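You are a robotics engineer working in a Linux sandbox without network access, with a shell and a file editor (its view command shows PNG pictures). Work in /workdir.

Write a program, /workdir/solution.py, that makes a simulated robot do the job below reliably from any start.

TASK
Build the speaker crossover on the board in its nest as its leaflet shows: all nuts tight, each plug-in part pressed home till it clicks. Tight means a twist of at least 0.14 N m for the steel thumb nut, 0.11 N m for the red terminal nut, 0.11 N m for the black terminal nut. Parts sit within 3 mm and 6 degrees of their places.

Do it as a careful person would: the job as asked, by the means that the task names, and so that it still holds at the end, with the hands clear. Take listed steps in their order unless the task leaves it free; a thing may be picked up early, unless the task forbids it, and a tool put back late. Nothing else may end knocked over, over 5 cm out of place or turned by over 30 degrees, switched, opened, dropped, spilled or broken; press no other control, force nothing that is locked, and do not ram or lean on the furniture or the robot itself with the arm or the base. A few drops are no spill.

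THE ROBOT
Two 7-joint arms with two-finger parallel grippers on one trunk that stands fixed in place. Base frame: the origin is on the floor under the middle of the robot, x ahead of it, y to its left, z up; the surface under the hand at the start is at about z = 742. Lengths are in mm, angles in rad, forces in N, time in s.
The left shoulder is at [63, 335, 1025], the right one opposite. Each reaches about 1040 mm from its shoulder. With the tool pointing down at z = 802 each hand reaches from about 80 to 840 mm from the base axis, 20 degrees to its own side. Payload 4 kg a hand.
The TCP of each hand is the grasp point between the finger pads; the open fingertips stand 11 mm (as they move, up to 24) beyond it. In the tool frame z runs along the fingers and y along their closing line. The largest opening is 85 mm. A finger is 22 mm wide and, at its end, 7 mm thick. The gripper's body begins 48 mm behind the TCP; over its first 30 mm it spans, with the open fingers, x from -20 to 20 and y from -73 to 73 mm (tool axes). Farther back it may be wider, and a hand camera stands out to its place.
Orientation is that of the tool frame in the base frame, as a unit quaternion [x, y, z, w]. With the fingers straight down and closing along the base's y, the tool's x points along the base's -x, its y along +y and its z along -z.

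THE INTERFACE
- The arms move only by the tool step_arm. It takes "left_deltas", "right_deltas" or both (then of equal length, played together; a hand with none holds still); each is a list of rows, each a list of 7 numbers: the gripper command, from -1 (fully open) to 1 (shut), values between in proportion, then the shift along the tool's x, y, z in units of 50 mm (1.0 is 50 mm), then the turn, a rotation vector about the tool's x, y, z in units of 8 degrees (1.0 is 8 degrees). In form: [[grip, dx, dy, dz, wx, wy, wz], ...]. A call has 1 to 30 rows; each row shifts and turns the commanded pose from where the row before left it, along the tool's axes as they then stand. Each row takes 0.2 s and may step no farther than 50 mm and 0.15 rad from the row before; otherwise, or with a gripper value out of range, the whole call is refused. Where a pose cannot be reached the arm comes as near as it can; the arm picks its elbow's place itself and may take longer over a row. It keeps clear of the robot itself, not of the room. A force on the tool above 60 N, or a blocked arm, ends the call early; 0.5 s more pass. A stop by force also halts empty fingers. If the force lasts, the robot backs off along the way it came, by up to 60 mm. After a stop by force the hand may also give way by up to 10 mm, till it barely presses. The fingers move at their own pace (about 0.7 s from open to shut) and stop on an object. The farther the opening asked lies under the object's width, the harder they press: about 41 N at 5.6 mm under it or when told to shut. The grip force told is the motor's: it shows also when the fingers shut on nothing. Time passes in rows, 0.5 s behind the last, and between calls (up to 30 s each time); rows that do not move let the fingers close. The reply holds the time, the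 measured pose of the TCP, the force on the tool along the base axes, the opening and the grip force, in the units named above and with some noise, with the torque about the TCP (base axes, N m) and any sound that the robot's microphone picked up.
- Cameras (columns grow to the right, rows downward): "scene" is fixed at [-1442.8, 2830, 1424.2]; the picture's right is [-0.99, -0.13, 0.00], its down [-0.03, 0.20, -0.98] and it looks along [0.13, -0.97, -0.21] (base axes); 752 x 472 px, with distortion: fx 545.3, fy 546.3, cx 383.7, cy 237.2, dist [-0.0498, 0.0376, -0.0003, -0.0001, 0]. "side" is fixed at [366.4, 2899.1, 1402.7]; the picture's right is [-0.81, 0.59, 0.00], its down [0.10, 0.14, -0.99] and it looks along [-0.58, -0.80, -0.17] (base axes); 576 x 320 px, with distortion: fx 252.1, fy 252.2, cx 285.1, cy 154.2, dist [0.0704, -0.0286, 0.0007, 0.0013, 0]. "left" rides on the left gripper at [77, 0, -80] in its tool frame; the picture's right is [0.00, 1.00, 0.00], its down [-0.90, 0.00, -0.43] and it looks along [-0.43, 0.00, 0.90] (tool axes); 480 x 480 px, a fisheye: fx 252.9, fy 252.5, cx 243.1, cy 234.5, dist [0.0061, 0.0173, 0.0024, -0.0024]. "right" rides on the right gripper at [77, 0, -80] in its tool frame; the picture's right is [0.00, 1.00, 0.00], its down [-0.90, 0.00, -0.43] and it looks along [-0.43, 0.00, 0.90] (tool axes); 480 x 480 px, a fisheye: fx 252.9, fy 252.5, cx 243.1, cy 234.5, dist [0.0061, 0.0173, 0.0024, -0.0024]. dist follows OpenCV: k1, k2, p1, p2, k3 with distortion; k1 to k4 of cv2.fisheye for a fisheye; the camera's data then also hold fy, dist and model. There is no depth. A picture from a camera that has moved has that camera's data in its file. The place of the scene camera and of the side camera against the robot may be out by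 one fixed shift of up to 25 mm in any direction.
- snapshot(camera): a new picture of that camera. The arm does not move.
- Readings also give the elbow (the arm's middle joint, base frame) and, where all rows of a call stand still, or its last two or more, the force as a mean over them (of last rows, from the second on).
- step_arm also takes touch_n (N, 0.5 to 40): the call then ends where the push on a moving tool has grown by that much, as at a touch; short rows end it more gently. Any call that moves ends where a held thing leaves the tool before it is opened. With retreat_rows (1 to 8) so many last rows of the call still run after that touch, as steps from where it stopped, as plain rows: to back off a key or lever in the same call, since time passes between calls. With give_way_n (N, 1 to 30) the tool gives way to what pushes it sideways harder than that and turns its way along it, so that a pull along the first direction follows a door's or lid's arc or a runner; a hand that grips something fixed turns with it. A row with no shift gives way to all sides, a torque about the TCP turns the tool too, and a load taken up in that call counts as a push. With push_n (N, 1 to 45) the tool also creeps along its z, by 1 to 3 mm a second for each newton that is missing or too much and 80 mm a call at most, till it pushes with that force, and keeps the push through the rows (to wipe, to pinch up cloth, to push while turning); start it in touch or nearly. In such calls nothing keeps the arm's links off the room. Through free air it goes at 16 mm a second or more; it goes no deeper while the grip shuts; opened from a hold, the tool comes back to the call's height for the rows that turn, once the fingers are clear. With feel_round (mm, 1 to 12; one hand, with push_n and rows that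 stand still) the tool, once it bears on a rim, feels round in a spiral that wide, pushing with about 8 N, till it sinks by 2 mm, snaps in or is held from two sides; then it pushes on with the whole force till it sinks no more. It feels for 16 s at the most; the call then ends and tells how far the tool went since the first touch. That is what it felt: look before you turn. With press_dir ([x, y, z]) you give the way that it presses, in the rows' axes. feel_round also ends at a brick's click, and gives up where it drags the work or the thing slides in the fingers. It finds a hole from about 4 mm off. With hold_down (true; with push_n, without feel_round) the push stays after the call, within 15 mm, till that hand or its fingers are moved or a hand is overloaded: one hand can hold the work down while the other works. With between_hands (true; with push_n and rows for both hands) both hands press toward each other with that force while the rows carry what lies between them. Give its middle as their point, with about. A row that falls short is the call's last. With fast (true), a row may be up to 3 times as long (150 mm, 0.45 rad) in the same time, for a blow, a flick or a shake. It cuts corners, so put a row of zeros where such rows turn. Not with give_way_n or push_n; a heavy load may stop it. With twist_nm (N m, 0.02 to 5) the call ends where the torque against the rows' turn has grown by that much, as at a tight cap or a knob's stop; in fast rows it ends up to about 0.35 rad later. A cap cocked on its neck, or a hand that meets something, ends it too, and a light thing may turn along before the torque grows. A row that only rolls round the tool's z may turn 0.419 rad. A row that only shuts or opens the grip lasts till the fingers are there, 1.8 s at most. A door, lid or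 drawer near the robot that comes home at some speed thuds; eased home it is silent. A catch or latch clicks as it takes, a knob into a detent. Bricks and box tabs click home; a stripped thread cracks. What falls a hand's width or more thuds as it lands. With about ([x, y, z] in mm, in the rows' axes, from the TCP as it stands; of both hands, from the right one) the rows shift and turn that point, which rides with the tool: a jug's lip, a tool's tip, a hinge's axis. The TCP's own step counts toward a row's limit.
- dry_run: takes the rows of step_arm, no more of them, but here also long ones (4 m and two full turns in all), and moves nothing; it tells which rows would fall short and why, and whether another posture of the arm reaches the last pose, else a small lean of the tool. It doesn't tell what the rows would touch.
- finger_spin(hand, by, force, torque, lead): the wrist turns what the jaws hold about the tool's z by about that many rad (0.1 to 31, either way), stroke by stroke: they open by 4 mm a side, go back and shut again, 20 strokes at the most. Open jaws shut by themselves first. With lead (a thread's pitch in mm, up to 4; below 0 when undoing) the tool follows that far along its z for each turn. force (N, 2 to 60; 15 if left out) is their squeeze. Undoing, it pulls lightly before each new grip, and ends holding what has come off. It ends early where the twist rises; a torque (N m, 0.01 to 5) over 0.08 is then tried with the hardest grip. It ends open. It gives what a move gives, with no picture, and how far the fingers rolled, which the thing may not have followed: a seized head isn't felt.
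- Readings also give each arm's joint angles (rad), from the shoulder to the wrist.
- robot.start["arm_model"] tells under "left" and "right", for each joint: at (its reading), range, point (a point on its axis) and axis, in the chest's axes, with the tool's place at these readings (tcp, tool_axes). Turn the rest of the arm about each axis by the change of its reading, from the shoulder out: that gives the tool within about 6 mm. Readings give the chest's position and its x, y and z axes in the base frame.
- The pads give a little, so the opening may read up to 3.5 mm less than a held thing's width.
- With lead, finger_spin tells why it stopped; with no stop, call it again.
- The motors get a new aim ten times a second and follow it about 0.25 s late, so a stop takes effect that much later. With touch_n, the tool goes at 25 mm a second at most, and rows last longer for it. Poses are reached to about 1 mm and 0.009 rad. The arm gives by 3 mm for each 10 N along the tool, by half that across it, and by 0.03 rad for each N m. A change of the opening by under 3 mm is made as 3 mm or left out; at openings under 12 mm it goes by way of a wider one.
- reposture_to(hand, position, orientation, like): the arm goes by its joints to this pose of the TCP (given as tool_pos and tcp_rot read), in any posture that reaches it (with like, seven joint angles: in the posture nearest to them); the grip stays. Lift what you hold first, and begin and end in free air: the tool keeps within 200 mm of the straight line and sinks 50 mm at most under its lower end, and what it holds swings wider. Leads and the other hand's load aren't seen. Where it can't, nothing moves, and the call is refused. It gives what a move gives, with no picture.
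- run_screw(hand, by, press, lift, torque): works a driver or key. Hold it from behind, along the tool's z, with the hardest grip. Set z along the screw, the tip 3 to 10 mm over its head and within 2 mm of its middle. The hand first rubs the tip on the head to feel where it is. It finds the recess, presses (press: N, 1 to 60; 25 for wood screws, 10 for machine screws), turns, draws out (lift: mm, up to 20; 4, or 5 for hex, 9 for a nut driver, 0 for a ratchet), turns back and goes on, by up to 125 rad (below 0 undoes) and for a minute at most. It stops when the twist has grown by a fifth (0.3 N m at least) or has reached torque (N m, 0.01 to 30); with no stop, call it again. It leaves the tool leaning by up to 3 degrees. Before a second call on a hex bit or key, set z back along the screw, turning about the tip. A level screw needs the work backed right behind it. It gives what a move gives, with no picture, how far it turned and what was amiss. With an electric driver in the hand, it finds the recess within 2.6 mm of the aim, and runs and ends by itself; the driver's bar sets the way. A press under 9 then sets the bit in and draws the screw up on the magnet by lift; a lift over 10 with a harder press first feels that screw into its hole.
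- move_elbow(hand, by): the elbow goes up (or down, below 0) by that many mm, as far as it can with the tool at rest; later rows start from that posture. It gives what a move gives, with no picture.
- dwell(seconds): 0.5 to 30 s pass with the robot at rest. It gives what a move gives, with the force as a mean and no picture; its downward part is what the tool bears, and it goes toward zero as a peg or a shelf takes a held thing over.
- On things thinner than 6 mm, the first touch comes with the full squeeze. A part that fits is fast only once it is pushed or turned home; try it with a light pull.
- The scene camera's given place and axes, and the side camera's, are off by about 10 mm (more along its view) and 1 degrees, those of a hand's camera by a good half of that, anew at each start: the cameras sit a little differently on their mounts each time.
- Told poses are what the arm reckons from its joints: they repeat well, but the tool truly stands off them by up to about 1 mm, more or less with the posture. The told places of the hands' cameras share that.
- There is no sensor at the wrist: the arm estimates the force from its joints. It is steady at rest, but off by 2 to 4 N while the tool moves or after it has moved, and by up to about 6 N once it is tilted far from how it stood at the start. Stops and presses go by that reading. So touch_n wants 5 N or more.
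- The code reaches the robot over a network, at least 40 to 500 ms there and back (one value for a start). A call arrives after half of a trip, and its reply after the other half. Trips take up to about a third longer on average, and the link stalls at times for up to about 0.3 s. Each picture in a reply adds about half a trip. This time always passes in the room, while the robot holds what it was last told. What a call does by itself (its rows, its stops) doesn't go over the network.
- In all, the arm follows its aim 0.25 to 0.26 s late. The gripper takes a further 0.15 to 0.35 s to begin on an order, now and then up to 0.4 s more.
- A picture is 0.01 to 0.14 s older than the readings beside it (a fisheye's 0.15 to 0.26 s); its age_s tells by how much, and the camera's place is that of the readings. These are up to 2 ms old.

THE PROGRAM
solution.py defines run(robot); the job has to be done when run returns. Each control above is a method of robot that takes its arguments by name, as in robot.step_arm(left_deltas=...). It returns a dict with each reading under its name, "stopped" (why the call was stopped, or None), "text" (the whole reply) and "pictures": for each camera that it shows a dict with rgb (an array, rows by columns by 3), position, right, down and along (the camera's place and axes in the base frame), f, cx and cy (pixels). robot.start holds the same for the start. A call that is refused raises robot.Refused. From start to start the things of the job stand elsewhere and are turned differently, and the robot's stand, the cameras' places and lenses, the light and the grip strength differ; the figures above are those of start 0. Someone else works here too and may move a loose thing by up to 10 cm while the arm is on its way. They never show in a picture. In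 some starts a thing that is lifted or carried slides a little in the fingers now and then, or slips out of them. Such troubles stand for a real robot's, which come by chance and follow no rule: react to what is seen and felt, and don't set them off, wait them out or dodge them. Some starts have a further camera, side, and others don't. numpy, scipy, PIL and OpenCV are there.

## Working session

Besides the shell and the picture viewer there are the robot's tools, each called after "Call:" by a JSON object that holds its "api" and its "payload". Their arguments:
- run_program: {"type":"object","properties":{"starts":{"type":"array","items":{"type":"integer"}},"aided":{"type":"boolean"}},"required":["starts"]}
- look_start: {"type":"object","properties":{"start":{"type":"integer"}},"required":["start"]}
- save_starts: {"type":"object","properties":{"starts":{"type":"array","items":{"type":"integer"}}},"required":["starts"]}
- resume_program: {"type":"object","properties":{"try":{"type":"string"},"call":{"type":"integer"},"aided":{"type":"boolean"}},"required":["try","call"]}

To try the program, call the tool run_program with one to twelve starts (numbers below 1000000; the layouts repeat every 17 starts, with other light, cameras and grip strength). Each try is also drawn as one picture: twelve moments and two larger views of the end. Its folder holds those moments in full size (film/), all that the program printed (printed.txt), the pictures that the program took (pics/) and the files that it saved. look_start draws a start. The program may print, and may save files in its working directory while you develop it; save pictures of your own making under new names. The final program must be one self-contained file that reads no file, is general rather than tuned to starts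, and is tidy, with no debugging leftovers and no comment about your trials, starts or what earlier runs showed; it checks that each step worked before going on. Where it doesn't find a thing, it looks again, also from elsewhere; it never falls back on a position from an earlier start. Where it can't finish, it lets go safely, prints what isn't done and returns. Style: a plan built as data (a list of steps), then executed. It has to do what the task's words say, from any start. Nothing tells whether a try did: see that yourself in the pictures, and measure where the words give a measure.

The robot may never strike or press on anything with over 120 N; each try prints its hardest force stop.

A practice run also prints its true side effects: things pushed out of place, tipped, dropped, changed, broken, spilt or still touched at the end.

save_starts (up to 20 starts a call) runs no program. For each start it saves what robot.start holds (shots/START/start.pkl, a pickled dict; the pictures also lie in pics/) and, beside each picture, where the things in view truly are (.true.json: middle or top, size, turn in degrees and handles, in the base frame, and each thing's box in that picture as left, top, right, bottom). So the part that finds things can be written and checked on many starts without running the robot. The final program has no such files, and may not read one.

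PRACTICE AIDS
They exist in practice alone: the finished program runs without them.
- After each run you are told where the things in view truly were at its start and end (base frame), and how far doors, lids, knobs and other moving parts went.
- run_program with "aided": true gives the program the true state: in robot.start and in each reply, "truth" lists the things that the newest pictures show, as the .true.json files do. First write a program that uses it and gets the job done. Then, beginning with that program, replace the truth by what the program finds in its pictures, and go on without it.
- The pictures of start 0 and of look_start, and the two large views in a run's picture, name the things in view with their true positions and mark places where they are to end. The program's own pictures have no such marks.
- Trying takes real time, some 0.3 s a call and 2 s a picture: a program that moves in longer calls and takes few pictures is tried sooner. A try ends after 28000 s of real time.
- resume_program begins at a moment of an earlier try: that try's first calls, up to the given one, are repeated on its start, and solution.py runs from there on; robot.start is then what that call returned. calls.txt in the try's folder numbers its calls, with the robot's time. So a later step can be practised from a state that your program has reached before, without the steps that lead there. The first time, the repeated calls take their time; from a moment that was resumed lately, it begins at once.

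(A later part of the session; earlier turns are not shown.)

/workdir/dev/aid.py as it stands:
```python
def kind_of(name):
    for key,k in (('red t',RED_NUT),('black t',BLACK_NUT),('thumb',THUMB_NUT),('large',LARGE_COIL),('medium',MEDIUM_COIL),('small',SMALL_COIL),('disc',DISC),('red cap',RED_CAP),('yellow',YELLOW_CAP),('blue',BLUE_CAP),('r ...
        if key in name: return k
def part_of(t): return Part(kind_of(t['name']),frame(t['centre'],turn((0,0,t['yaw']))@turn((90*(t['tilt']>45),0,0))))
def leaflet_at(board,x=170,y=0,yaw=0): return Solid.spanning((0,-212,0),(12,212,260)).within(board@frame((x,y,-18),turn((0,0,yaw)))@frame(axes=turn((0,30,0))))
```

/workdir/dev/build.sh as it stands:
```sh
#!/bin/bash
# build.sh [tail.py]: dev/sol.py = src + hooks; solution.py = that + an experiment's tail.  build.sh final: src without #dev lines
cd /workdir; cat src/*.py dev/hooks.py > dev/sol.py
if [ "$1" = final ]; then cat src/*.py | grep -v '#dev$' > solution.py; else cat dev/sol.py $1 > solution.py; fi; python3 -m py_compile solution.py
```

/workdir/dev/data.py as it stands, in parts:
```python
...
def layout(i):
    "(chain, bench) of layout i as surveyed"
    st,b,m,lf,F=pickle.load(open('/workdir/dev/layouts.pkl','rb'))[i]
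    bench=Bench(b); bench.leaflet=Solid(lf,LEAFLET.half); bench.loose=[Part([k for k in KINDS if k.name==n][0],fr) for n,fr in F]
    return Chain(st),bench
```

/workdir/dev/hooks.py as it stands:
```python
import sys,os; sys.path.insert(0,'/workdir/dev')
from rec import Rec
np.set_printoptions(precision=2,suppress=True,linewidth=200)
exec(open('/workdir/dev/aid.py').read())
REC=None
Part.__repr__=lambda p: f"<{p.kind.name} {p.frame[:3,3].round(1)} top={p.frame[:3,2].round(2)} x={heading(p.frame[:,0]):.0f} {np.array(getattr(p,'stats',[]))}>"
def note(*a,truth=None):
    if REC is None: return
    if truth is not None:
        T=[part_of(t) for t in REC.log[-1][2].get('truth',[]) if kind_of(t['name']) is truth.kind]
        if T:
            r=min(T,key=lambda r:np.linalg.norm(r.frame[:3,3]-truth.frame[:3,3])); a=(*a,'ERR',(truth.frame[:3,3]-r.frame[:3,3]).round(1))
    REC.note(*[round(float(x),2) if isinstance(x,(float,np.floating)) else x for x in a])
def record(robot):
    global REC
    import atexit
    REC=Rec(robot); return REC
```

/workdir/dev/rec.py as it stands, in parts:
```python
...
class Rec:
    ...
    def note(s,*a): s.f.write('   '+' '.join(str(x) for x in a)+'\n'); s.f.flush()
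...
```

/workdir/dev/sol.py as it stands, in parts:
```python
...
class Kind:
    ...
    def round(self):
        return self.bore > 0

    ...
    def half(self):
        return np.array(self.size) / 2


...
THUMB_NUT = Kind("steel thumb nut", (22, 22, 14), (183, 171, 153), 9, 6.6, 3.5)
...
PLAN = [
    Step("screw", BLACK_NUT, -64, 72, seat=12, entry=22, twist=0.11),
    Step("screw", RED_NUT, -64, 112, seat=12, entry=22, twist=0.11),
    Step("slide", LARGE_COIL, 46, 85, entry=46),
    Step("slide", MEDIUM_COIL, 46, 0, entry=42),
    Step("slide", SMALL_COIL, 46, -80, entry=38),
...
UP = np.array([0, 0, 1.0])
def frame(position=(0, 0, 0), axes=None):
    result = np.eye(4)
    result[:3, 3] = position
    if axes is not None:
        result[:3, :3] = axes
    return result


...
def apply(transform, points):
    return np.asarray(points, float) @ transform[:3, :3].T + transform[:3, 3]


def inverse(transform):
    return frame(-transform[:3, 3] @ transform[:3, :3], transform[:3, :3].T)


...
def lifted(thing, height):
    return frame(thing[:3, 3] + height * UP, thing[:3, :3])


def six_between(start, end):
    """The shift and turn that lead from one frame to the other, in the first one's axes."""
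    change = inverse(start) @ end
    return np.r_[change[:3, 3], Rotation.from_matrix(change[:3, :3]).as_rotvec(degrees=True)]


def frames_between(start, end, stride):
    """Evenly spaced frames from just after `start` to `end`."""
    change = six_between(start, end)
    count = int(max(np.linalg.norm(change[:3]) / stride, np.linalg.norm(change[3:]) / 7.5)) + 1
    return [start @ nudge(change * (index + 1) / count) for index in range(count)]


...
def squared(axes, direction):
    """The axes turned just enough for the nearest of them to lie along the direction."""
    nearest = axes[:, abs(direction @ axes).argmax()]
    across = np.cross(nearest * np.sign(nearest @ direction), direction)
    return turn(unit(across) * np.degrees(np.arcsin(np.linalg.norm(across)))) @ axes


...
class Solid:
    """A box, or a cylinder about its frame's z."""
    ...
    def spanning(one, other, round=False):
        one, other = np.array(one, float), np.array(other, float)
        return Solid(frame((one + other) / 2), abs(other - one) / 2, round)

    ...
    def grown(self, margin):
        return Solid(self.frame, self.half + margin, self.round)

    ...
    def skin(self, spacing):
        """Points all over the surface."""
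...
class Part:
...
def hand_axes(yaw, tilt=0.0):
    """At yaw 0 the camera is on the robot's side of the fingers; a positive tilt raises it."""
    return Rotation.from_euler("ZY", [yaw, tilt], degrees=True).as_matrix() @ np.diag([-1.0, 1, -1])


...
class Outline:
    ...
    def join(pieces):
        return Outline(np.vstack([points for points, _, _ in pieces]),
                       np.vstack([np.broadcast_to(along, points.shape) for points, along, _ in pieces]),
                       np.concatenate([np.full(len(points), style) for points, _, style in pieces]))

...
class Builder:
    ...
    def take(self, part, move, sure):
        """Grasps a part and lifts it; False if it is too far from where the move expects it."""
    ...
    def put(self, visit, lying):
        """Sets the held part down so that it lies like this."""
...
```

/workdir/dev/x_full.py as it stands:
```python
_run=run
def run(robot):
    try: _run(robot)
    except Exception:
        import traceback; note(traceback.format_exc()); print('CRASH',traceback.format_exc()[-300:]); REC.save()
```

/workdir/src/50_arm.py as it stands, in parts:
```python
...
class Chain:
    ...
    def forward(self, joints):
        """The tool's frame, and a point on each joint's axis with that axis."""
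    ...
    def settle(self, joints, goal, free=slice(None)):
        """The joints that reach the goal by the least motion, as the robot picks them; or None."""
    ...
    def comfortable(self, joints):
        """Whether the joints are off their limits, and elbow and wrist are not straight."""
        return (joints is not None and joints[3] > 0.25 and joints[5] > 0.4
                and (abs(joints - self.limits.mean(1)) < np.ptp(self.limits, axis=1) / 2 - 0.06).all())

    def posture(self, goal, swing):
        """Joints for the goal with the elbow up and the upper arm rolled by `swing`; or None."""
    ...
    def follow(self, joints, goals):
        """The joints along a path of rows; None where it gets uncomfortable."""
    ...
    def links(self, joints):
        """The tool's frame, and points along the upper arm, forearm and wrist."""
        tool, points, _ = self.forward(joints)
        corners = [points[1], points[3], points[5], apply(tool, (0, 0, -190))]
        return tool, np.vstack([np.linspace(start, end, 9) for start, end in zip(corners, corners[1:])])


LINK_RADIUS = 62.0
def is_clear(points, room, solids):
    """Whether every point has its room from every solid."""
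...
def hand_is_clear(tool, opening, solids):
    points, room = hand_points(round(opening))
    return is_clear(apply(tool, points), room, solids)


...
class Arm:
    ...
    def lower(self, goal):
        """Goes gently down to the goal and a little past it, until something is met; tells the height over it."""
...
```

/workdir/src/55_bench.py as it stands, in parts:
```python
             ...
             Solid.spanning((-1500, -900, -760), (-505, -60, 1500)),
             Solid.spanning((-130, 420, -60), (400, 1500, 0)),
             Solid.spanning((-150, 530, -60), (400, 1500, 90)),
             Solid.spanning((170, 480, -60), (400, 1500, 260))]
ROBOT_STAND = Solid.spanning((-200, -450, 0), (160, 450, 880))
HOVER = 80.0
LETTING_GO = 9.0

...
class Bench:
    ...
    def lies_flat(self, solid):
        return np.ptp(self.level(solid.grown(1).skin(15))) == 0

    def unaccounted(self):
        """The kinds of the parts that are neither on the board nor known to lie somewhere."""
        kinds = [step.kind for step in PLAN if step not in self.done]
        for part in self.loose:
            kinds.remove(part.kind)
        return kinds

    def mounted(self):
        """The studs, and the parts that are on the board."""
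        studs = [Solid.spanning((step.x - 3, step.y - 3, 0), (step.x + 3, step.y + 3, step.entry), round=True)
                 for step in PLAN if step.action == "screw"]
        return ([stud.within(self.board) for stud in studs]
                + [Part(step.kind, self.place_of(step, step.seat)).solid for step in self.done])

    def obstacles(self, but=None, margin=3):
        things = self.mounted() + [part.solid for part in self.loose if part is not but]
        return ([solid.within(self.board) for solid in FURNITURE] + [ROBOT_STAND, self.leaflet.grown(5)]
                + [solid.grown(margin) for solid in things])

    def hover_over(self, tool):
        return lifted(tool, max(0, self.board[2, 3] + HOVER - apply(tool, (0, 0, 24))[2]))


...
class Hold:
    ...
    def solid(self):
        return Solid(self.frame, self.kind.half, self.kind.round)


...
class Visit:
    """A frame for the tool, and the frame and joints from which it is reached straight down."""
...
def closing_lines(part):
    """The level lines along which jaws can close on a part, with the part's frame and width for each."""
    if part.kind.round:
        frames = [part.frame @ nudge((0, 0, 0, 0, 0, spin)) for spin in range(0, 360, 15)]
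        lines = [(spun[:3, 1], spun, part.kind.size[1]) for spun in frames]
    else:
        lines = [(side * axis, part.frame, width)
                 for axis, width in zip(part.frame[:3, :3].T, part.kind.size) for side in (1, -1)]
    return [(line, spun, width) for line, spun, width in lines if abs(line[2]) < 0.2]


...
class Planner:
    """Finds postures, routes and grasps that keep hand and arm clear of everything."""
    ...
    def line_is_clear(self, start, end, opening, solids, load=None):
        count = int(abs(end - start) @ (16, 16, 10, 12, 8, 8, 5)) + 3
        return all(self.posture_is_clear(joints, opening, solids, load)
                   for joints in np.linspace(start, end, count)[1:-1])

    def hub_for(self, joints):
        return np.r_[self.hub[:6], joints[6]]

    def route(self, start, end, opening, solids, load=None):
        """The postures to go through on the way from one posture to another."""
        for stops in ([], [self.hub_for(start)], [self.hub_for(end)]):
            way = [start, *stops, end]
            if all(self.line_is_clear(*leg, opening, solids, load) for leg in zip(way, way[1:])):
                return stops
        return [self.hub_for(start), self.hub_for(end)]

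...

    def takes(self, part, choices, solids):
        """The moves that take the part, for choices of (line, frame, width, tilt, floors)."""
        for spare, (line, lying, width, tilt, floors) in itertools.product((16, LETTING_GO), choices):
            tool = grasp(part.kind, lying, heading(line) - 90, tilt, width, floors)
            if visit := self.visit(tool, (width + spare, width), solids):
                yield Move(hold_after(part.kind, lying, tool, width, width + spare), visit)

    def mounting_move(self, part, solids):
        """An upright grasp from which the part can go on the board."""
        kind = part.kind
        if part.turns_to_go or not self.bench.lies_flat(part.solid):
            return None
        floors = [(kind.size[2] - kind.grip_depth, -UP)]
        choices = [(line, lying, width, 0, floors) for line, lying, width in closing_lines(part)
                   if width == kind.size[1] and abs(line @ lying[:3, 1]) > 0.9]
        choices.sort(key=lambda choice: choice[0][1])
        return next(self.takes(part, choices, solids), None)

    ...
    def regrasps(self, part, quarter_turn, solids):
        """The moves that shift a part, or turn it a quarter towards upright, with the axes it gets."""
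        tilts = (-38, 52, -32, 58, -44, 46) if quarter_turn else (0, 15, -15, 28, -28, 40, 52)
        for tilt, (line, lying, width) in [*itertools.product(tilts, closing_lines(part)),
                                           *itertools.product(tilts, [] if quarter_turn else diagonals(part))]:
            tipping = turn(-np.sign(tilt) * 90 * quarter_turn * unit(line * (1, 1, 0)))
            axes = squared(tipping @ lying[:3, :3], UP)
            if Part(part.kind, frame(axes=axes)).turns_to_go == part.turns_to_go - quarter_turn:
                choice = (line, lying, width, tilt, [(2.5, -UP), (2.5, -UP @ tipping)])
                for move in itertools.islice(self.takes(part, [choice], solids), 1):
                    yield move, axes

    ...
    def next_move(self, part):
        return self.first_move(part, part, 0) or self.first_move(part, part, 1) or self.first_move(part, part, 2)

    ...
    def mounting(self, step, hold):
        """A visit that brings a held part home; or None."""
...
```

View /workdir/tmp/a.png

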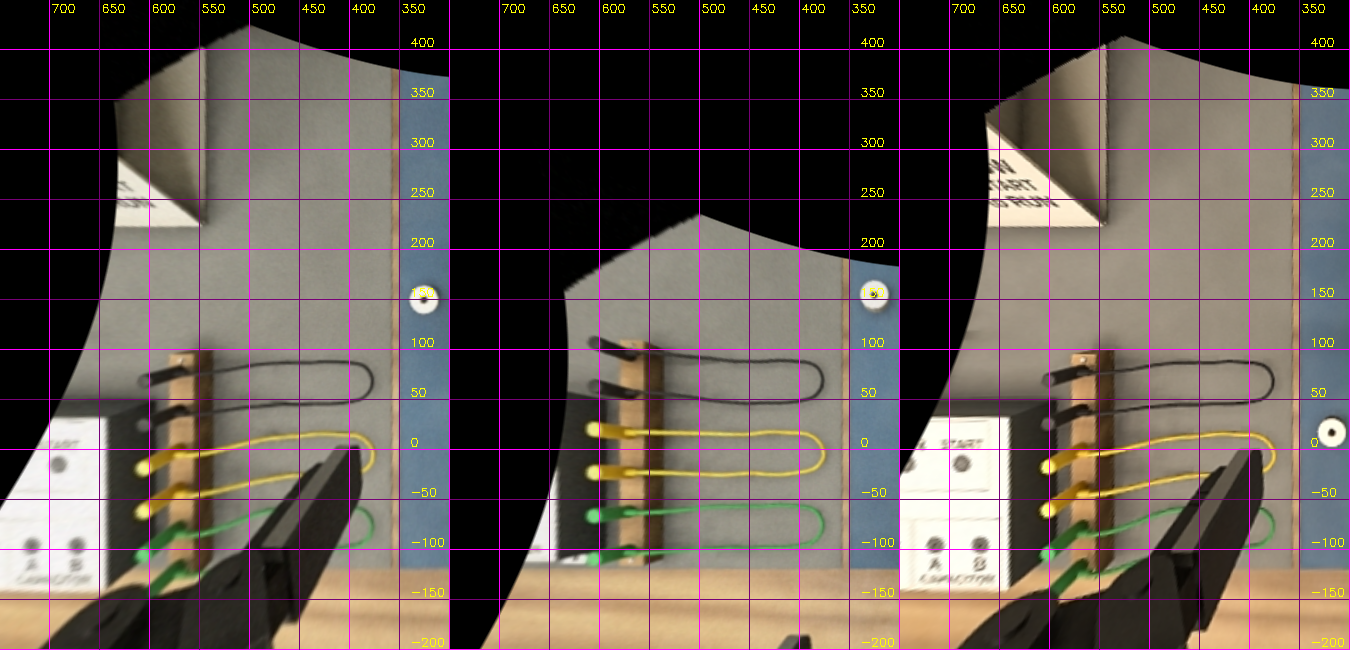

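```bash
cd /workdir; cp -r src tmp/src_012; cat tmp/plan_all.py; python3 - <<'E'
import re
p='src/55_bench.py'; s=open(p).read()
def rep(a,b,cnt=1):
    global s
    assert s.count(a)>=1,a
    s=s.replace(a,b)
rep('''             Solid.spanning((-130, 420, -60), (400, 1500, 0)),
             Solid.spanning((-150, 530, -60), (400, 1500, 90)),
             Solid.spanning((170, 480, -60), (400, 1500, 260))]''','''             Solid.spanning((-130, 420, -60), (115, 1500, 0)),
             Solid.spanning((-150, 528, -60), (115, 1500, 70)),
             Solid.spanning((210, 533, -60), (400, 1500, 260))]''')
rep('''HOVER = 80.0
''','''HOVER = 80.0        # of the empty fingers over the board
CARRY = 32.0        # of a carried part over the bench
''')
rep('''    def unaccounted(self):''','''    def settled(self, part):
        """The part exactly level on the bench, if it is nearly so; else None."""
        axes = squared(part.frame[:3, :3], UP)
        level = frame((*part.frame[:2, 3], self.level(part.frame[:3, 3]) + abs(axes[2]) @ part.kind.half), axes)
        change = six_between(part.frame, level)
        near = np.linalg.norm(change[:3]) < 3 and np.linalg.norm(change[3:]) < 7
        return Part(part.kind, level) if near and self.lies_flat(part.solid) else None

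    def unaccounted(self):''')
rep('''        studs = [Solid.spanning((step.x - 3, step.y - 3, 0), (step.x + 3, step.y + 3, step.entry), round=True)
                 for step in PLAN if step.action == "screw"]
''','''        studs = [Solid.spanning((step.x - radius, step.y - radius, 0), (step.x + radius, step.y + radius, top), round=True)
                 for step in PLAN if step.action == "screw"
                 for radius, top in [(3, step.entry)] + [(7, step.seat)] * (step.kind is not THUMB_NUT)]
''')
rep('self.leaflet.grown(5)]','self.leaflet.grown(2)]')
a=s.index('    def route(self'); b=s.index('    def takes(self')
s=s[:a]+'''    def way_out(self, joints, opening, solids, load=None):
        """Clear postures that lead from this one to the hub, backing out first if need be; or None."""
        tool = self.chain.forward(joints)[0]
        for back in (0, 100, 200):
            way = [joints, self.chain.settle(joints, tool @ frame((0, 0, -back)))]
            if self.chain.comfortable(way[1]):
                way.append(self.hub_for(way[1]))
                if all(self.line_is_clear(*leg, opening, solids, load) for leg in zip(way, way[1:])):
                    return way
        return None

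    def route(self, start, end, opening, solids, load=None):
        """The postures to go through on the way from one posture to another, the latter included."""
        if self.line_is_clear(start, end, opening, solids, load):
            return [end]
        out, back = (self.way_out(joints, opening, solids, load) or [joints, self.hub_for(joints)] for joints in (start, end))
        way, stops = out[1:] + back[::-1], [start]
        while way:
            skip = next((index for index in range(len(way) - 1, 0, -1)
                         if self.line_is_clear(stops[-1], way[index], opening, solids, load)), 0)
            stops.append(way[skip])
            way = way[skip + 1:]
        return stops[1:]

    def in_pieces(self, way):
        """Postures along a way, so close together that the robot has no leeway between them."""
        postures = [way[0]]
        for start, end in zip(way, way[1:]):
            count = int(max(abs(end - start) / (0.12, 0.15, 0.3, 0.25, 0.4, 0.4, 0.7))) + 1
            postures.extend(np.linspace(start, end, count + 1)[1:])
        return postures

    def low_way(self, postures, hold, solids):
        """The postures bent so that the held part goes straight, and no higher than it has to; or None."""
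        middle, load = hold.frame[:3, 3], hold.solid.skin(15)
        tools = [self.chain.forward(joints)[0] for joints in postures]
        places = np.linspace(apply(tools[0], middle), apply(tools[-1], middle), len(tools))
        tools = [frame(place - tool[:3, :3] @ middle, tool[:3, :3]) for tool, place in zip(tools, places)]

        def passes(path, lift):
            return all(hand_is_clear(lifted(tool, lift - 8), hold.width, solids)
                       and is_clear(apply(lifted(tool, lift - 8), load), 4, solids) for tool in path)

        paths = [[start, *frames_between(start, end, 15)] for start, end in zip(tools, tools[1:])]
        lifts = [next((lift for lift in range(0, 130, 10) if passes(path, lift)), 130) for path in paths]
        way = [self.chain.settle(joints, lifted(tool, lift))
               for joints, tool, lift in zip(postures, tools, np.maximum([0, *lifts], [*lifts, 0]))]
        legs = list(zip(way, way[1:]))
        if (all(map(self.chain.comfortable, way)) and all(abs(end - start).max() < 0.9 for start, end in legs)
                and all(self.line_is_clear(*leg, hold.width, solids, hold.solid) for leg in legs)):
            return way[lifts[0] == 0:]
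        return None

    def carrying(self, start, visit, height, hold):
        """The postures that bring a held part over a visit's frame, to that height at the least."""
        solids = self.bench.obstacles(margin=6)
        end = self.chain.settle(visit.joints, lifted(visit.tool, height))
        for stops in ([], [self.hub_for(start), self.hub_for(end)]):
            if way := self.low_way(self.in_pieces([start, *stops, end]), hold, solids):
                return way
        above = self.chain.settle(start, self.bench.hover_over(self.chain.forward(start)[0]))
        return self.in_pieces([above, *self.route(above, visit.joints, hold.width, solids, hold.solid)])

    def visit(self, tool, openings, solids, hover=None):
        """A clear way to the tool's frame for the jaws at these openings, or None."""
        hover = self.bench.hover_over(tool) if hover is None else hover
        path = frames_between(hover, tool, 12)
        if not all(hand_is_clear(goal, opening, solids) for goal in path[::-1] for opening in openings):
            return None
        for swing in (0, 0.45, -0.45, 0.9, -0.9):
            joints = self.chain.posture(hover, swing)
            below = None if joints is None else self.chain.follow(joints, path)
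            if (below and all(is_clear(self.chain.links(one)[1], LINK_RADIUS, solids) for one in (joints, below[-1]))
                    and self.way_out(joints, max(openings), solids)):
                return Visit(tool, hover, joints)
        return None

'''+s[b:]
rep('for spin in range(0, 360, 15)]','for spin in range(0, 360, 10)]')
rep('''    return [(line, spun, width) for line, spun, width in lines if abs(line[2]) < 0.2]''','''    least = min(abs(line[2]) for line, _, _ in lines)
    return [(line, spun, width) for line, spun, width in lines if abs(line[2]) < least + 0.15]''')
rep("if part.turns_to_go or not self.bench.lies_flat(part.solid):","if part.turns_to_go or not self.bench.settled(part):")
open(p,'w').write(s)
E
```

```text
import sys;sys.path.insert(0,'/workdir/dev')
from data import *
import os
D=pickle.load(open('tmp/cal11.pkl','rb'))
for r in map(int,sys.argv[1:]):
    b,m=D[r]; bench=Bench(b); f=f'tmp/found{r}.pkl'
    if not os.path.exists(f):
        V=views_of(f'011_start{r}',m)[8:17]; bench.leaflet=find_leaflet(V,b)
        F=find_parts(V,bench.unaccounted(),bench,*BENCH_CORNERS,any_stance=False)
        st=pickle.load(open(f'/workdir/runs/011_start{r}/log.pkl','rb'))[0][2]
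        pickle.dump((st,bench.leaflet,[(p.kind.name,p.frame) for p in F]),open(f,'wb'))
    st,bench.leaflet,F=pickle.load(open(f,'rb')); bench.loose=[Part([k for k in KINDS if k.name==n][0],fr) for n,fr in F]
    pl=Planner(Chain(st),bench); out=[]; t0=time.time(); qs=[]
    for step in PLAN:
        part=next((p for p in bench.loose if p.kind is step.kind),None); n=0
        while part:
            mv=pl.next_move(part); n+=1
            if mv is None: out.append(f'X[{part}]'); bench.loose.remove(part); break
            bench.loose.remove(part); qs.append(mv.take.joints)
            if not mv.put:
                v=pl.mounting(step,mv.hold); flip=v and not step.kind.round and (v.tool@mv.hold.frame)[1,0]>0
                out.append(str(n)+('!' if v is None else 'f' if flip else '')); break
            qs.append(mv.put.joints); part=Part(part.kind,mv.put.tool@mv.hold.frame); bench.loose.append(part)
            if n>6: out.append('loop'); break
        bench.done.append(step)
    print(r,len(F),' '.join(out),round(time.time()-t0),np.min(qs,0)[[0,5]],flush=True)
```

```bash
cd /workdir; python3 - <<'E'
p='src/55_bench.py'; s=open(p).read()
def rep(a,b):
    global s
    assert s.count(a)==1,a
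    s=s.replace(a,b)
rep('''                choice = (line, lying, width, tilt, [(2.5, -UP), (2.5, -UP @ tipping)])
                for move in itertools.islice(self.takes(part, [choice], solids), 1):''','''                choices = [(line, lying, width, tilt, [(floor, -UP), (2.5, -UP @ tipping)]) for floor in floors]
                for move in itertools.islice(self.takes(part, choices, solids), 1):''')
rep('''        tilts = (-38, 52, -32, 58, -44, 46) if quarter_turn else (0, 15, -15, 28, -28, 40, 52)
''','''        tilts = (-38, 52, -32, 58, -44, 46) if quarter_turn else (0, 15, -15, 28, -28, 40, 52)
        floors = [2.5] if self.bench.settled(part) else [floor for floor in (2.5, 6, 10, 15) if floor < min(part.kind.size) - 2]
''')
open(p,'w').write(s)
E
dev/build.sh dev/x_full.py
cat > tmp/plan_all.py <<'E'
import sys;sys.path.insert(0,'/workdir/dev')
from data import *
def carry(pl,mv,visit,h,stats):
    start=pl.chain.settle(mv.take.joints,lifted(mv.take.tool,CARRY)); t=time.time()
    way=pl.carrying(start,visit,h,mv.hold)
    z=[(pl.chain.forward(j)[0]@mv.hold.frame)[2,3]-mv.hold.kind.half[2]-742 for j in way]
    low=abs(pl.chain.forward(way[-1])[0][2,3]-visit.hover[2,3])>1
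    stats.append((len(way),max(z),np.mean(z),low,time.time()-t,bool(mv.put),min(j[0] for j in way),np.abs(np.diff([start,*way],axis=0)).max(1).sum()))
    return '' if low else 'H'
def play(ch,bench,stats):
    pl=Planner(ch,bench); out=[]
    for step in PLAN:
        part=next((p for p in bench.loose if p.kind is step.kind),None); n=0; tag=''
        while part:
            mv=pl.next_move(part); n+=1
            if mv is None: out.append(f'X[{part.kind.name}{apply(inverse(bench.board),part.frame[:3,3]).round()}]'); bench.loose.remove(part); break
            bench.loose.remove(part)
            if not mv.put:
                v=pl.mounting(step,mv.hold)
                out.append(str(n)+tag+('!' if v is None else carry(pl,mv,v,step.entry-step.seat+15,stats))); break
            tag+=carry(pl,mv,mv.put,CARRY,stats).lower()
            part=Part(part.kind,mv.put.tool@mv.hold.frame); bench.loose.append(part)
            if n>6: out.append('loop'); break
        bench.done.append(step)
    return ' '.join(out)
if __name__=='__main__':
    stats=[]
    for r in map(int,sys.argv[1:]):
        t0=time.time(); print(r,play(*layout(r),stats),round(time.time()-t0),flush=True)
    S=np.array(stats,float)
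    for k in (0,1): print('put' if k else 'mount','pieces zmax zmean low cpu . j1 rad',S[S[:,5]==k].mean(0),S[S[:,5]==k].max(0),S[:,6].min())
E
(python3 tmp/plan_all.py 14 0 1 2 3 4 5 6 7 > tmp/o1.txt 2>&1 & python3 tmp/plan_all.py 8 9 10 11 12 13 15 16 > tmp/o2.txt 2>&1; wait); cat tmp/o1.txt tmp/o2.txt
```

```text
14 1 1 1 1 2hH 1 1 1 1 1 2H 2 2 2 2 2 3 2 3h 2 10
0 1 1 1 1 1 1 1 1 1 1 1 2 3 2h 2 2 2h 3 2 2 8
1 1 1 1 1 1H 1 1 1 1 1 2H 3 2H 2h 2 3 2 2 3h 3 11
2 1 2 1 1 2 1 1 1 1 1 1 2 2 2 3h 3 3h 2 2h 3 10
3 1 1 1 1 1 1 1 1 1 1 1 2 3h 2 2 2 2h 3 3h 3h 8
4 1 1 1 2 1H 1 1 2 1 2 1 2 3h 2h 3 2 2 2 3h 3 15
5 1 1 2 1 1 2 1 1 2 1 1 3hH 3 2h 2 2h 2h 3 2 2 15
6 1 1 2 1 2H 1 1 1 2 1 1 2 2 2 2h 3h 3 3h 3h 2 13
7 2 2 1 1 1H 1 2 1 1 1 2 2h 3 2 2 3 3 2 2 2 14
mount pieces zmax zmean low cpu . j1 rad [ 5.18 75.93 60.63  0.95  0.08  0.   -0.44  1.12] [ 13.   100.14  93.57   1.     0.3    0.     0.01   3.76] -1.2184068653554905
put pieces zmax zmean low cpu . j1 rad [ 6.83 53.67 44.3   0.81  0.15  1.   -0.59  2.57] [ 18.   185.86 136.24   1.     0.49   1.     0.58   6.34] -1.2184068653554905
8 1 1 1 2 1 1 1 1 1 1 1 3 2 3 3 2 2 3 2h 3h 9
9 2 1 1 1 1H 1 1 1 2 2 2H 3 3H 3 2 2 2 2 3h 2h 16
10 2 2 1 1 1H 1 1 1 1 1 1 2 2 2 2 3 3 2 2h 2 11
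11 1 1 1 1 1 1 1 1 1 1 1 3 3H 2 2h 3h 3 2h 2 3h 9
12 1 1 2 2 1H 1 1 1 1 1 1 3 2 2 3 2 3h 3 3 3h 13
13 2 2 1 2 1 1 2 1 2 1 1 3 2 3 2 3 3 2 2 3 15
15 1 1 2 1 1H 1 2 1 1 1 1 2h 2H 3 2h 2 2 2h 3 3 7
16 1 1 1 1 1H 1 2 1 1 1 1 2 2hH 3 2 2 2 3 2 2 9
mount pieces zmax zmean low cpu . j1 rad [ 5.   75.28 60.86  0.94  0.08  0.   -0.46  0.99] [ 11.   105.17  93.36   1.     0.22   0.     0.01   3.67] -1.213120868872459
put pieces zmax zmean low cpu . j1 rad [ 7.4  48.68 40.3   0.88  0.15  1.   -0.63  2.41] [ 18.   184.9  139.13   1.     0.57   1.     0.66   5.81] -1.213120868872459
```

```bash
cd /workdir; cat > tmp/dbg2.py <<'E'
import sys;sys.path.insert(0,'/workdir/tmp')
from plan_all import *
import plan_all,inspect
names='bench mat nest wall back rack t1 t2 t3 stand leaflet'.split()+['part']*40
orig=Planner.low_way; log=[]
def low_way(self,postures,hold,solids):
    r=orig(self,postures,hold,solids)
    if r is None:
        middle=hold.frame[:3,3]; tools=[self.chain.forward(j)[0] for j in postures]
        places=np.linspace(apply(tools[0],middle),apply(tools[-1],middle),len(tools))
        tools=[frame(p-t[:3,:3]@middle,t[:3,:3]) for t,p in zip(tools,places)]
        way=[self.chain.settle(j,t) for j,t in zip(postures,tools)]; why=[]
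        for i,j in enumerate(way):
            if j is None: why.append(f'{i}:none')
            elif not self.chain.comfortable(j): why.append(f'{i}:unc{j[[3,5,6]].round(2)}')
            else:
                bad=[names[k] for k,s in enumerate(solids) if not is_clear(self.chain.links(j)[1],62,[s])]+[names[k] for k,s in enumerate(solids[:11]) if k>2 and not hand_is_clear(tools[i],hold.width,[s])]
                if bad: why.append(f'{i}:{bad}')
        log.append((len(way),why[:3],postures[0],postures[-1]))
    else: log.clear()
    if len(log)==2: print(log[0][2],log[0][3],'\n    ',log[0][:2],'\n    ',log[1][:2]); log.clear()
    return r
Planner.low_way=low_way
for r in (2,3,5,11): print(play(*layout(r),[]))
E
python3 tmp/dbg2.py
```

```text
[-0.6   1.16 -0.    0.91  0.28  1.68  0.41] [-0.71  1.03  0.81  2.29 -1.95  1.52  2.84] 
     (7, ['1:unc[0.43 2.1  0.86]', '2:none', '3:unc[0.56 2.13 1.28]']) 
     (16, ['11:unc[ 1.17  1.42 -3.02]', "12:['wall']", "13:['wall']"])
[-0.63  1.19 -0.    0.84  0.17  1.76  0.25] [-0.74  1.02  0.81  2.26 -1.83  1.54  2.9 ] 
     (7, ['1:unc[0.44 2.11 0.7 ]', '2:unc[0.22 2.3  0.89]', '3:unc[0.65 2.1  1.28]']) 
     (16, ['12:unc[1.02 1.72 3.  ]', "13:['wall']"])
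[-0.6   0.78  0.43  1.99 -2.03  0.56 -0.9 ] [-0.45  1.28 -0.    0.81  0.52  1.81 -2.57] 
     (8, ["2:['wall']", "3:['wall']", "4:['wall']"]) 
     (17, ["3:['wall', 'wall']", "4:['wall']"])
1 2 1 1 2 1 1 1 1 1 1 2 2 2 3h 3 3h 2 2h 3
[-0.62  1.2  -0.    0.82  0.24  1.75  0.36] [-0.69  1.02  0.81  2.36 -2.04  1.52  2.84] 
     (8, ['1:unc[0.33 2.15 0.77]', '2:none', '3:none']) 
     (17, ['12:unc[0.91 1.75 3.02]', "13:['wall']", "14:['wall']"])
[-0.5   1.32 -0.01  0.45  0.31  1.84  0.59] [-1.09  1.02  0.42  1.84 -1.36  1.42  2.88] 
     (7, ['1:none', '2:none', '3:unc[0.28 2.12 1.47]']) 
     (20, ['13:unc[ 1.18  1.36 -3.08]', '14:unc[1.08 1.52 3.06]', "15:['wall']"])
[-0.95  1.01 -0.    1.18 -0.3   1.43 -0.47] [-1.08  1.05  0.42  1.71 -1.26  1.48  2.84] 
     (6, ["1:['wall']", "2:['wall']", "3:['wall']"]) 
     (21, ['14:unc[ 1.31  1.28 -3.08]', '15:unc[1.18 1.46 3.07]', "16:['wall']"])
[-0.74  1.2   0.    0.8   0.02  1.8   0.03] [-0.75  1.02  0.82  2.25 -1.83  1.54  2.9 ] 
     (7, ['1:unc[0.5  2.09 0.48]', '2:unc[0.47 2.16 0.8 ]', '3:unc[0.82 2.02 1.24]']) 
     (17, ["13:['wall']", "14:['wall']"])
1 1 1 1 1 1 1 1 1 1 1 2 3h 2 2 2 2h 3 3h 3h
[ 0.32  1.17 -0.    0.88  0.21  1.73  0.3 ] [-0.55  0.9  -0.34  2.43 -2.43  0.81 -2.75] 
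     (9, ["4:['part', 'part', 'part']", "5:['part', 'part']"]) 
     (19, ['11:unc[1.71 0.74 3.04]'])
[ 0.17  0.69  0.    1.72 -0.    0.73 -1.09] [-0.47  0.81  0.    1.42 -0.    0.91  2.04] 
     (7, []) 
     (13, [])
[-0.94  1.06  0.    1.14 -0.17  1.58 -0.22] [-0.76  1.02  0.8   2.37 -1.95  1.54  2.92] 
     (6, ["1:['wall']", "2:['wall']", "4:['rack']"]) 
     (17, ['13:unc[1.08 1.72 3.01]', "14:['wall']"])
[-0.75  1.36 -0.01  0.43  0.54  1.75  0.94] [-1.12  0.92  0.41  1.98 -1.46  1.25  2.85] 
     (8, ['1:none', '2:none', '3:none']) 
     (19, ['12:unc[ 1.09  1.4  -3.05]', '13:unc[1.02 1.54 3.07]', "14:['wall']"])
[-0.49  1.28 -0.    0.61  0.53  1.67  0.88] [-1.11  0.98  0.42  1.75 -1.25  1.36  2.77] 
     (7, ['1:unc[0.02 2.1  1.32]', '2:none', '3:none']) 
     (18, ['10:unc[ 1.3   1.12 -3.06]', '11:unc[1.16 1.33 3.09]', "14:['wall']"])
1 1 2 1 1 2 1 1 2 1 1 3hH 3 2h 2 2h 2h 3 2 2
[-0.93  0.7   0.    1.71 -0.    0.74 -0.6 ] [-0.28  0.74  0.    1.59 -0.    0.82 -1.29] 
     (7, []) 
     (12, [])
[-0.91  0.91  0.4   1.62 -1.34  0.95 -0.94] [-0.54  1.28 -0.    0.79  0.48  1.82 -2.59] 
     (6, ["1:['wall', 'wall']", "2:['wall', 'wall']", "3:['wall', 'wall']"]) 
     (18, ["1:['wall', 'wall']", "2:['wall', 'wall']", "3:['wall', 'wall']"])
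[-0.55  1.13 -0.    0.97  0.34  1.62  0.49] [-0.77  1.04  0.82  2.17 -1.79  1.55  2.86] 
     (7, ['1:unc[0.47 2.04 0.95]', '2:none', '3:unc[0.4  2.18 1.28]']) 
     (17, ['12:unc[0.99 1.66 3.06]', "13:['wall']", "14:['wall']"])
[-0.53  0.83  0.38  1.8  -1.85  0.49 -1.12] [-0.42  1.24 -0.    0.92  0.56  1.72 -2.55] 
     (8, ["3:['wall']", "4:['wall']"]) 
     (15, ["3:['wall']"])
[-0.69  1.22 -0.    0.76  0.15  1.81  0.23] [-0.74  1.03  0.81  2.27 -1.9   1.53  2.86] 
     (8, ['1:unc[0.37 2.14 0.62]', '2:none', '3:unc[0.34 2.23 1.02]']) 
     (16, ['11:unc[ 1.15  1.43 -3.01]', "12:['wall']", "13:['wall']"])
1 1 1 1 1 1 1 1 1 1 1 3 3H 2 2h 3h 3 2h 2 3h
```

```bash
cd /workdir; python3 - <<'E'
p='src/55_bench.py'; s=open(p).read()
a=s.index('    def in_pieces(self'); b=s.index('    def visit(self')
s=s[:a]+'''    def in_pieces(self, way):
        """Postures along a way, so close together that the robot has no leeway between them."""
        postures = [way[0]]
        for start, end in zip(way, way[1:]):
            count = int(max(abs(end - start) / (0.12, 0.15, 0.3, 0.25, 0.4, 0.4, 0.7))) + 1
            postures.extend(np.linspace(start, end, count + 1)[1:])
        return postures

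    def low_way(self, corners, hold, solids):
        """Postures along a way, bent so that the held part goes straight and no higher than it has to; or None."""
        middle, load = hold.frame[:3, 3], hold.solid.skin(15)
        postures, tools = corners[:1], [self.chain.forward(corners[0])[0]]
        for leg in zip(corners, corners[1:]):
            pieces = self.in_pieces(leg)
            bowed = [self.chain.forward(joints)[0] for joints in pieces]
            places = np.linspace(apply(bowed[0], middle), apply(bowed[-1], middle), len(bowed))
            tools += [frame(place - tool[:3, :3] @ middle, tool[:3, :3]) for tool, place in zip(bowed, places)][1:]
            postures += pieces[1:]

        def passes(path, lift):
            return all(hand_is_clear(lifted(tool, lift - 8), hold.width, solids)
                       and is_clear(apply(lifted(tool, lift - 8), load), 4, solids) for tool in path)

        paths = [[start, *frames_between(start, end, 15)] for start, end in zip(tools, tools[1:])]
        lifts = [next((lift for lift in range(0, 130, 10) if passes(path, lift)), 130) for path in paths]
        way = [self.chain.settle(joints, lifted(tool, lift))
               for joints, tool, lift in zip(postures, tools, np.maximum([0, *lifts], [*lifts, 0]))]
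        legs = list(zip(way, way[1:]))
        if (all(map(self.chain.comfortable, way)) and all(abs(end - start).max() < 0.9 for start, end in legs)
                and all(self.line_is_clear(*leg, hold.width, solids, hold.solid) for leg in legs)):
            return way[lifts[0] == 0:]
        return None

    def carrying(self, start, visit, height, hold):
        """The postures that bring a held part over a visit's frame, to that height at the least."""
        solids = self.bench.obstacles(margin=6)
        goal = lifted(visit.tool, height)
        end = self.chain.settle(visit.joints, goal)
        ways = [[start, end]]
        for shift in ((0, 0, 0), (0, 70, 0), (70, 0, 0), (70, 70, 0)):
            if (level := self.chain.posture(frame(goal[:3, 3] + shift, hand_axes(180)), 0)) is not None:
                ways.append([start, np.r_[level[:6], start[6]], np.r_[level[:6], end[6]], end])
        for corners in ways:
            if way := self.low_way(corners, hold, solids):
                return way
        note('high way')  #dev
        above = self.chain.settle(start, self.bench.hover_over(self.chain.forward(start)[0]))
        return self.in_pieces([above, *self.route(above, visit.joints, hold.width, solids, hold.solid)])

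'''+s[b:]
open(p,'w').write(s)
p='tmp/plan_all.py'; s=open(p).read()
s=s.replace("    way=pl.carrying(start,visit,h,mv.hold)\n","    N=[]; sol.note=lambda *a: N.append(a); way=pl.carrying(start,visit,h,mv.hold)\n").replace("low=abs(pl.chain.forward(way[-1])[0][2,3]-visit.hover[2,3])>1","low=not N")
open(p,'w').write(s)
E
dev/build.sh dev/x_full.py
(python3 tmp/plan_all.py 14 0 1 2 3 4 5 6 7 > tmp/o1.txt 2>&1 & python3 tmp/plan_all.py 8 9 10 11 12 13 15 16 > tmp/o2.txt 2>&1; wait); cat tmp/o1.txt tmp/o2.txt
```

```text
14 1 1 1 1 2 1 1 1 1 1 2 2 2 2 2 2 3 2 3 2 10
0 1 1 1 1 1 1 1 1 1 1 1 2 3 2 2 2 2 3 2 2 7
1 1 1 1 1 1 1 1 1 1 1 2 3 2 2 2 3 2 2 3 3 10
2 1 2 1 1 2 1 1 1 1 1 1 2 2 2 3 3 3 2 2 3 10
3 1 1 1 1 1 1 1 1 1 1 1 2 3h 2 2 2 2 3 3h 3 9
4 1 1 1 2 1 1 1 2 1 2 1 2 3h 2 3 2 2 2 3 3 16
5 1 1 2 1 1 2 1 1 2 1 1 3 3 2 2 2 2 3 2 2 15
6 1 1 2 1 2 1 1 1 2 1 1 2 2 2 2 3 3 3 3 2 13
7 2 2 1 1 1 1 2 1 1 1 2 2h 3 2 2 3 3 2 2 2 14
mount pieces zmax zmean low cpu . j1 rad [ 5.18 75.23 59.79  1.    0.08  0.   -0.44  1.13] [ 12.   100.14  88.37   1.     0.47   0.     0.01   3.77] -1.2184068653554905
put pieces zmax zmean low cpu . j1 rad [ 7.4  40.74 34.    0.97  0.17  1.   -0.6   3.  ] [ 16.   181.47 128.57   1.     0.93   1.     0.46   6.63] -1.2184068653554905
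8 1 1 1 2 1 1 1 1 1 1 1 3 2 3 3 2 2 3 2 3h 9
9 2 1 1 1 1 1 1 1 2 2 2 3 3 3 2 2 2 2 3 2h 15
10 2 2 1 1 1 1 1 1 1 1 1 2 2 2 2 3 3 2 2 2 10
11 1 1 1 1 1 1 1 1 1 1 1 3 3 2 2 3h 3 2 2 3 9
12 1 1 2 2 1 1 1 1 1 1 1 3 2 2 3 2 3 3 3 3 12
13 2 2 1 2 1 1 2 1 2 1 1 3 2 3 2 3 3 2 2 3 14
15 1 1 2 1 1 1 2 1 1 1 1 2 2 3 2 2 2 2 3 3 7
16 1 1 1 1 1 1 2 1 1 1 1 2 2 3 2 2 2 3 2 2 8
mount pieces zmax zmean low cpu . j1 rad [ 5.07 74.4  59.54  1.    0.08  0.   -0.45  1.02] [ 12.   105.17  89.7    1.     0.32   0.     0.01   3.67] -1.213120868872459
put pieces zmax zmean low cpu . j1 rad [ 7.3  38.56 32.38  0.98  0.14  1.   -0.64  2.62] [ 16.   177.54 122.48   1.     0.9    1.     0.66   6.34] -1.213120868872459
```

```bash
cd /workdir; ls; wc -l src/*
```

```text
__pycache__
dev
pics
runs
shots
solution.py
src
start0
tmp
  288 src/10_head.py
  230 src/20_view.py
  217 src/30_parts.py
  218 src/50_arm.py
  354 src/55_bench.py
  362 src/70_job.py
 1669 total
```

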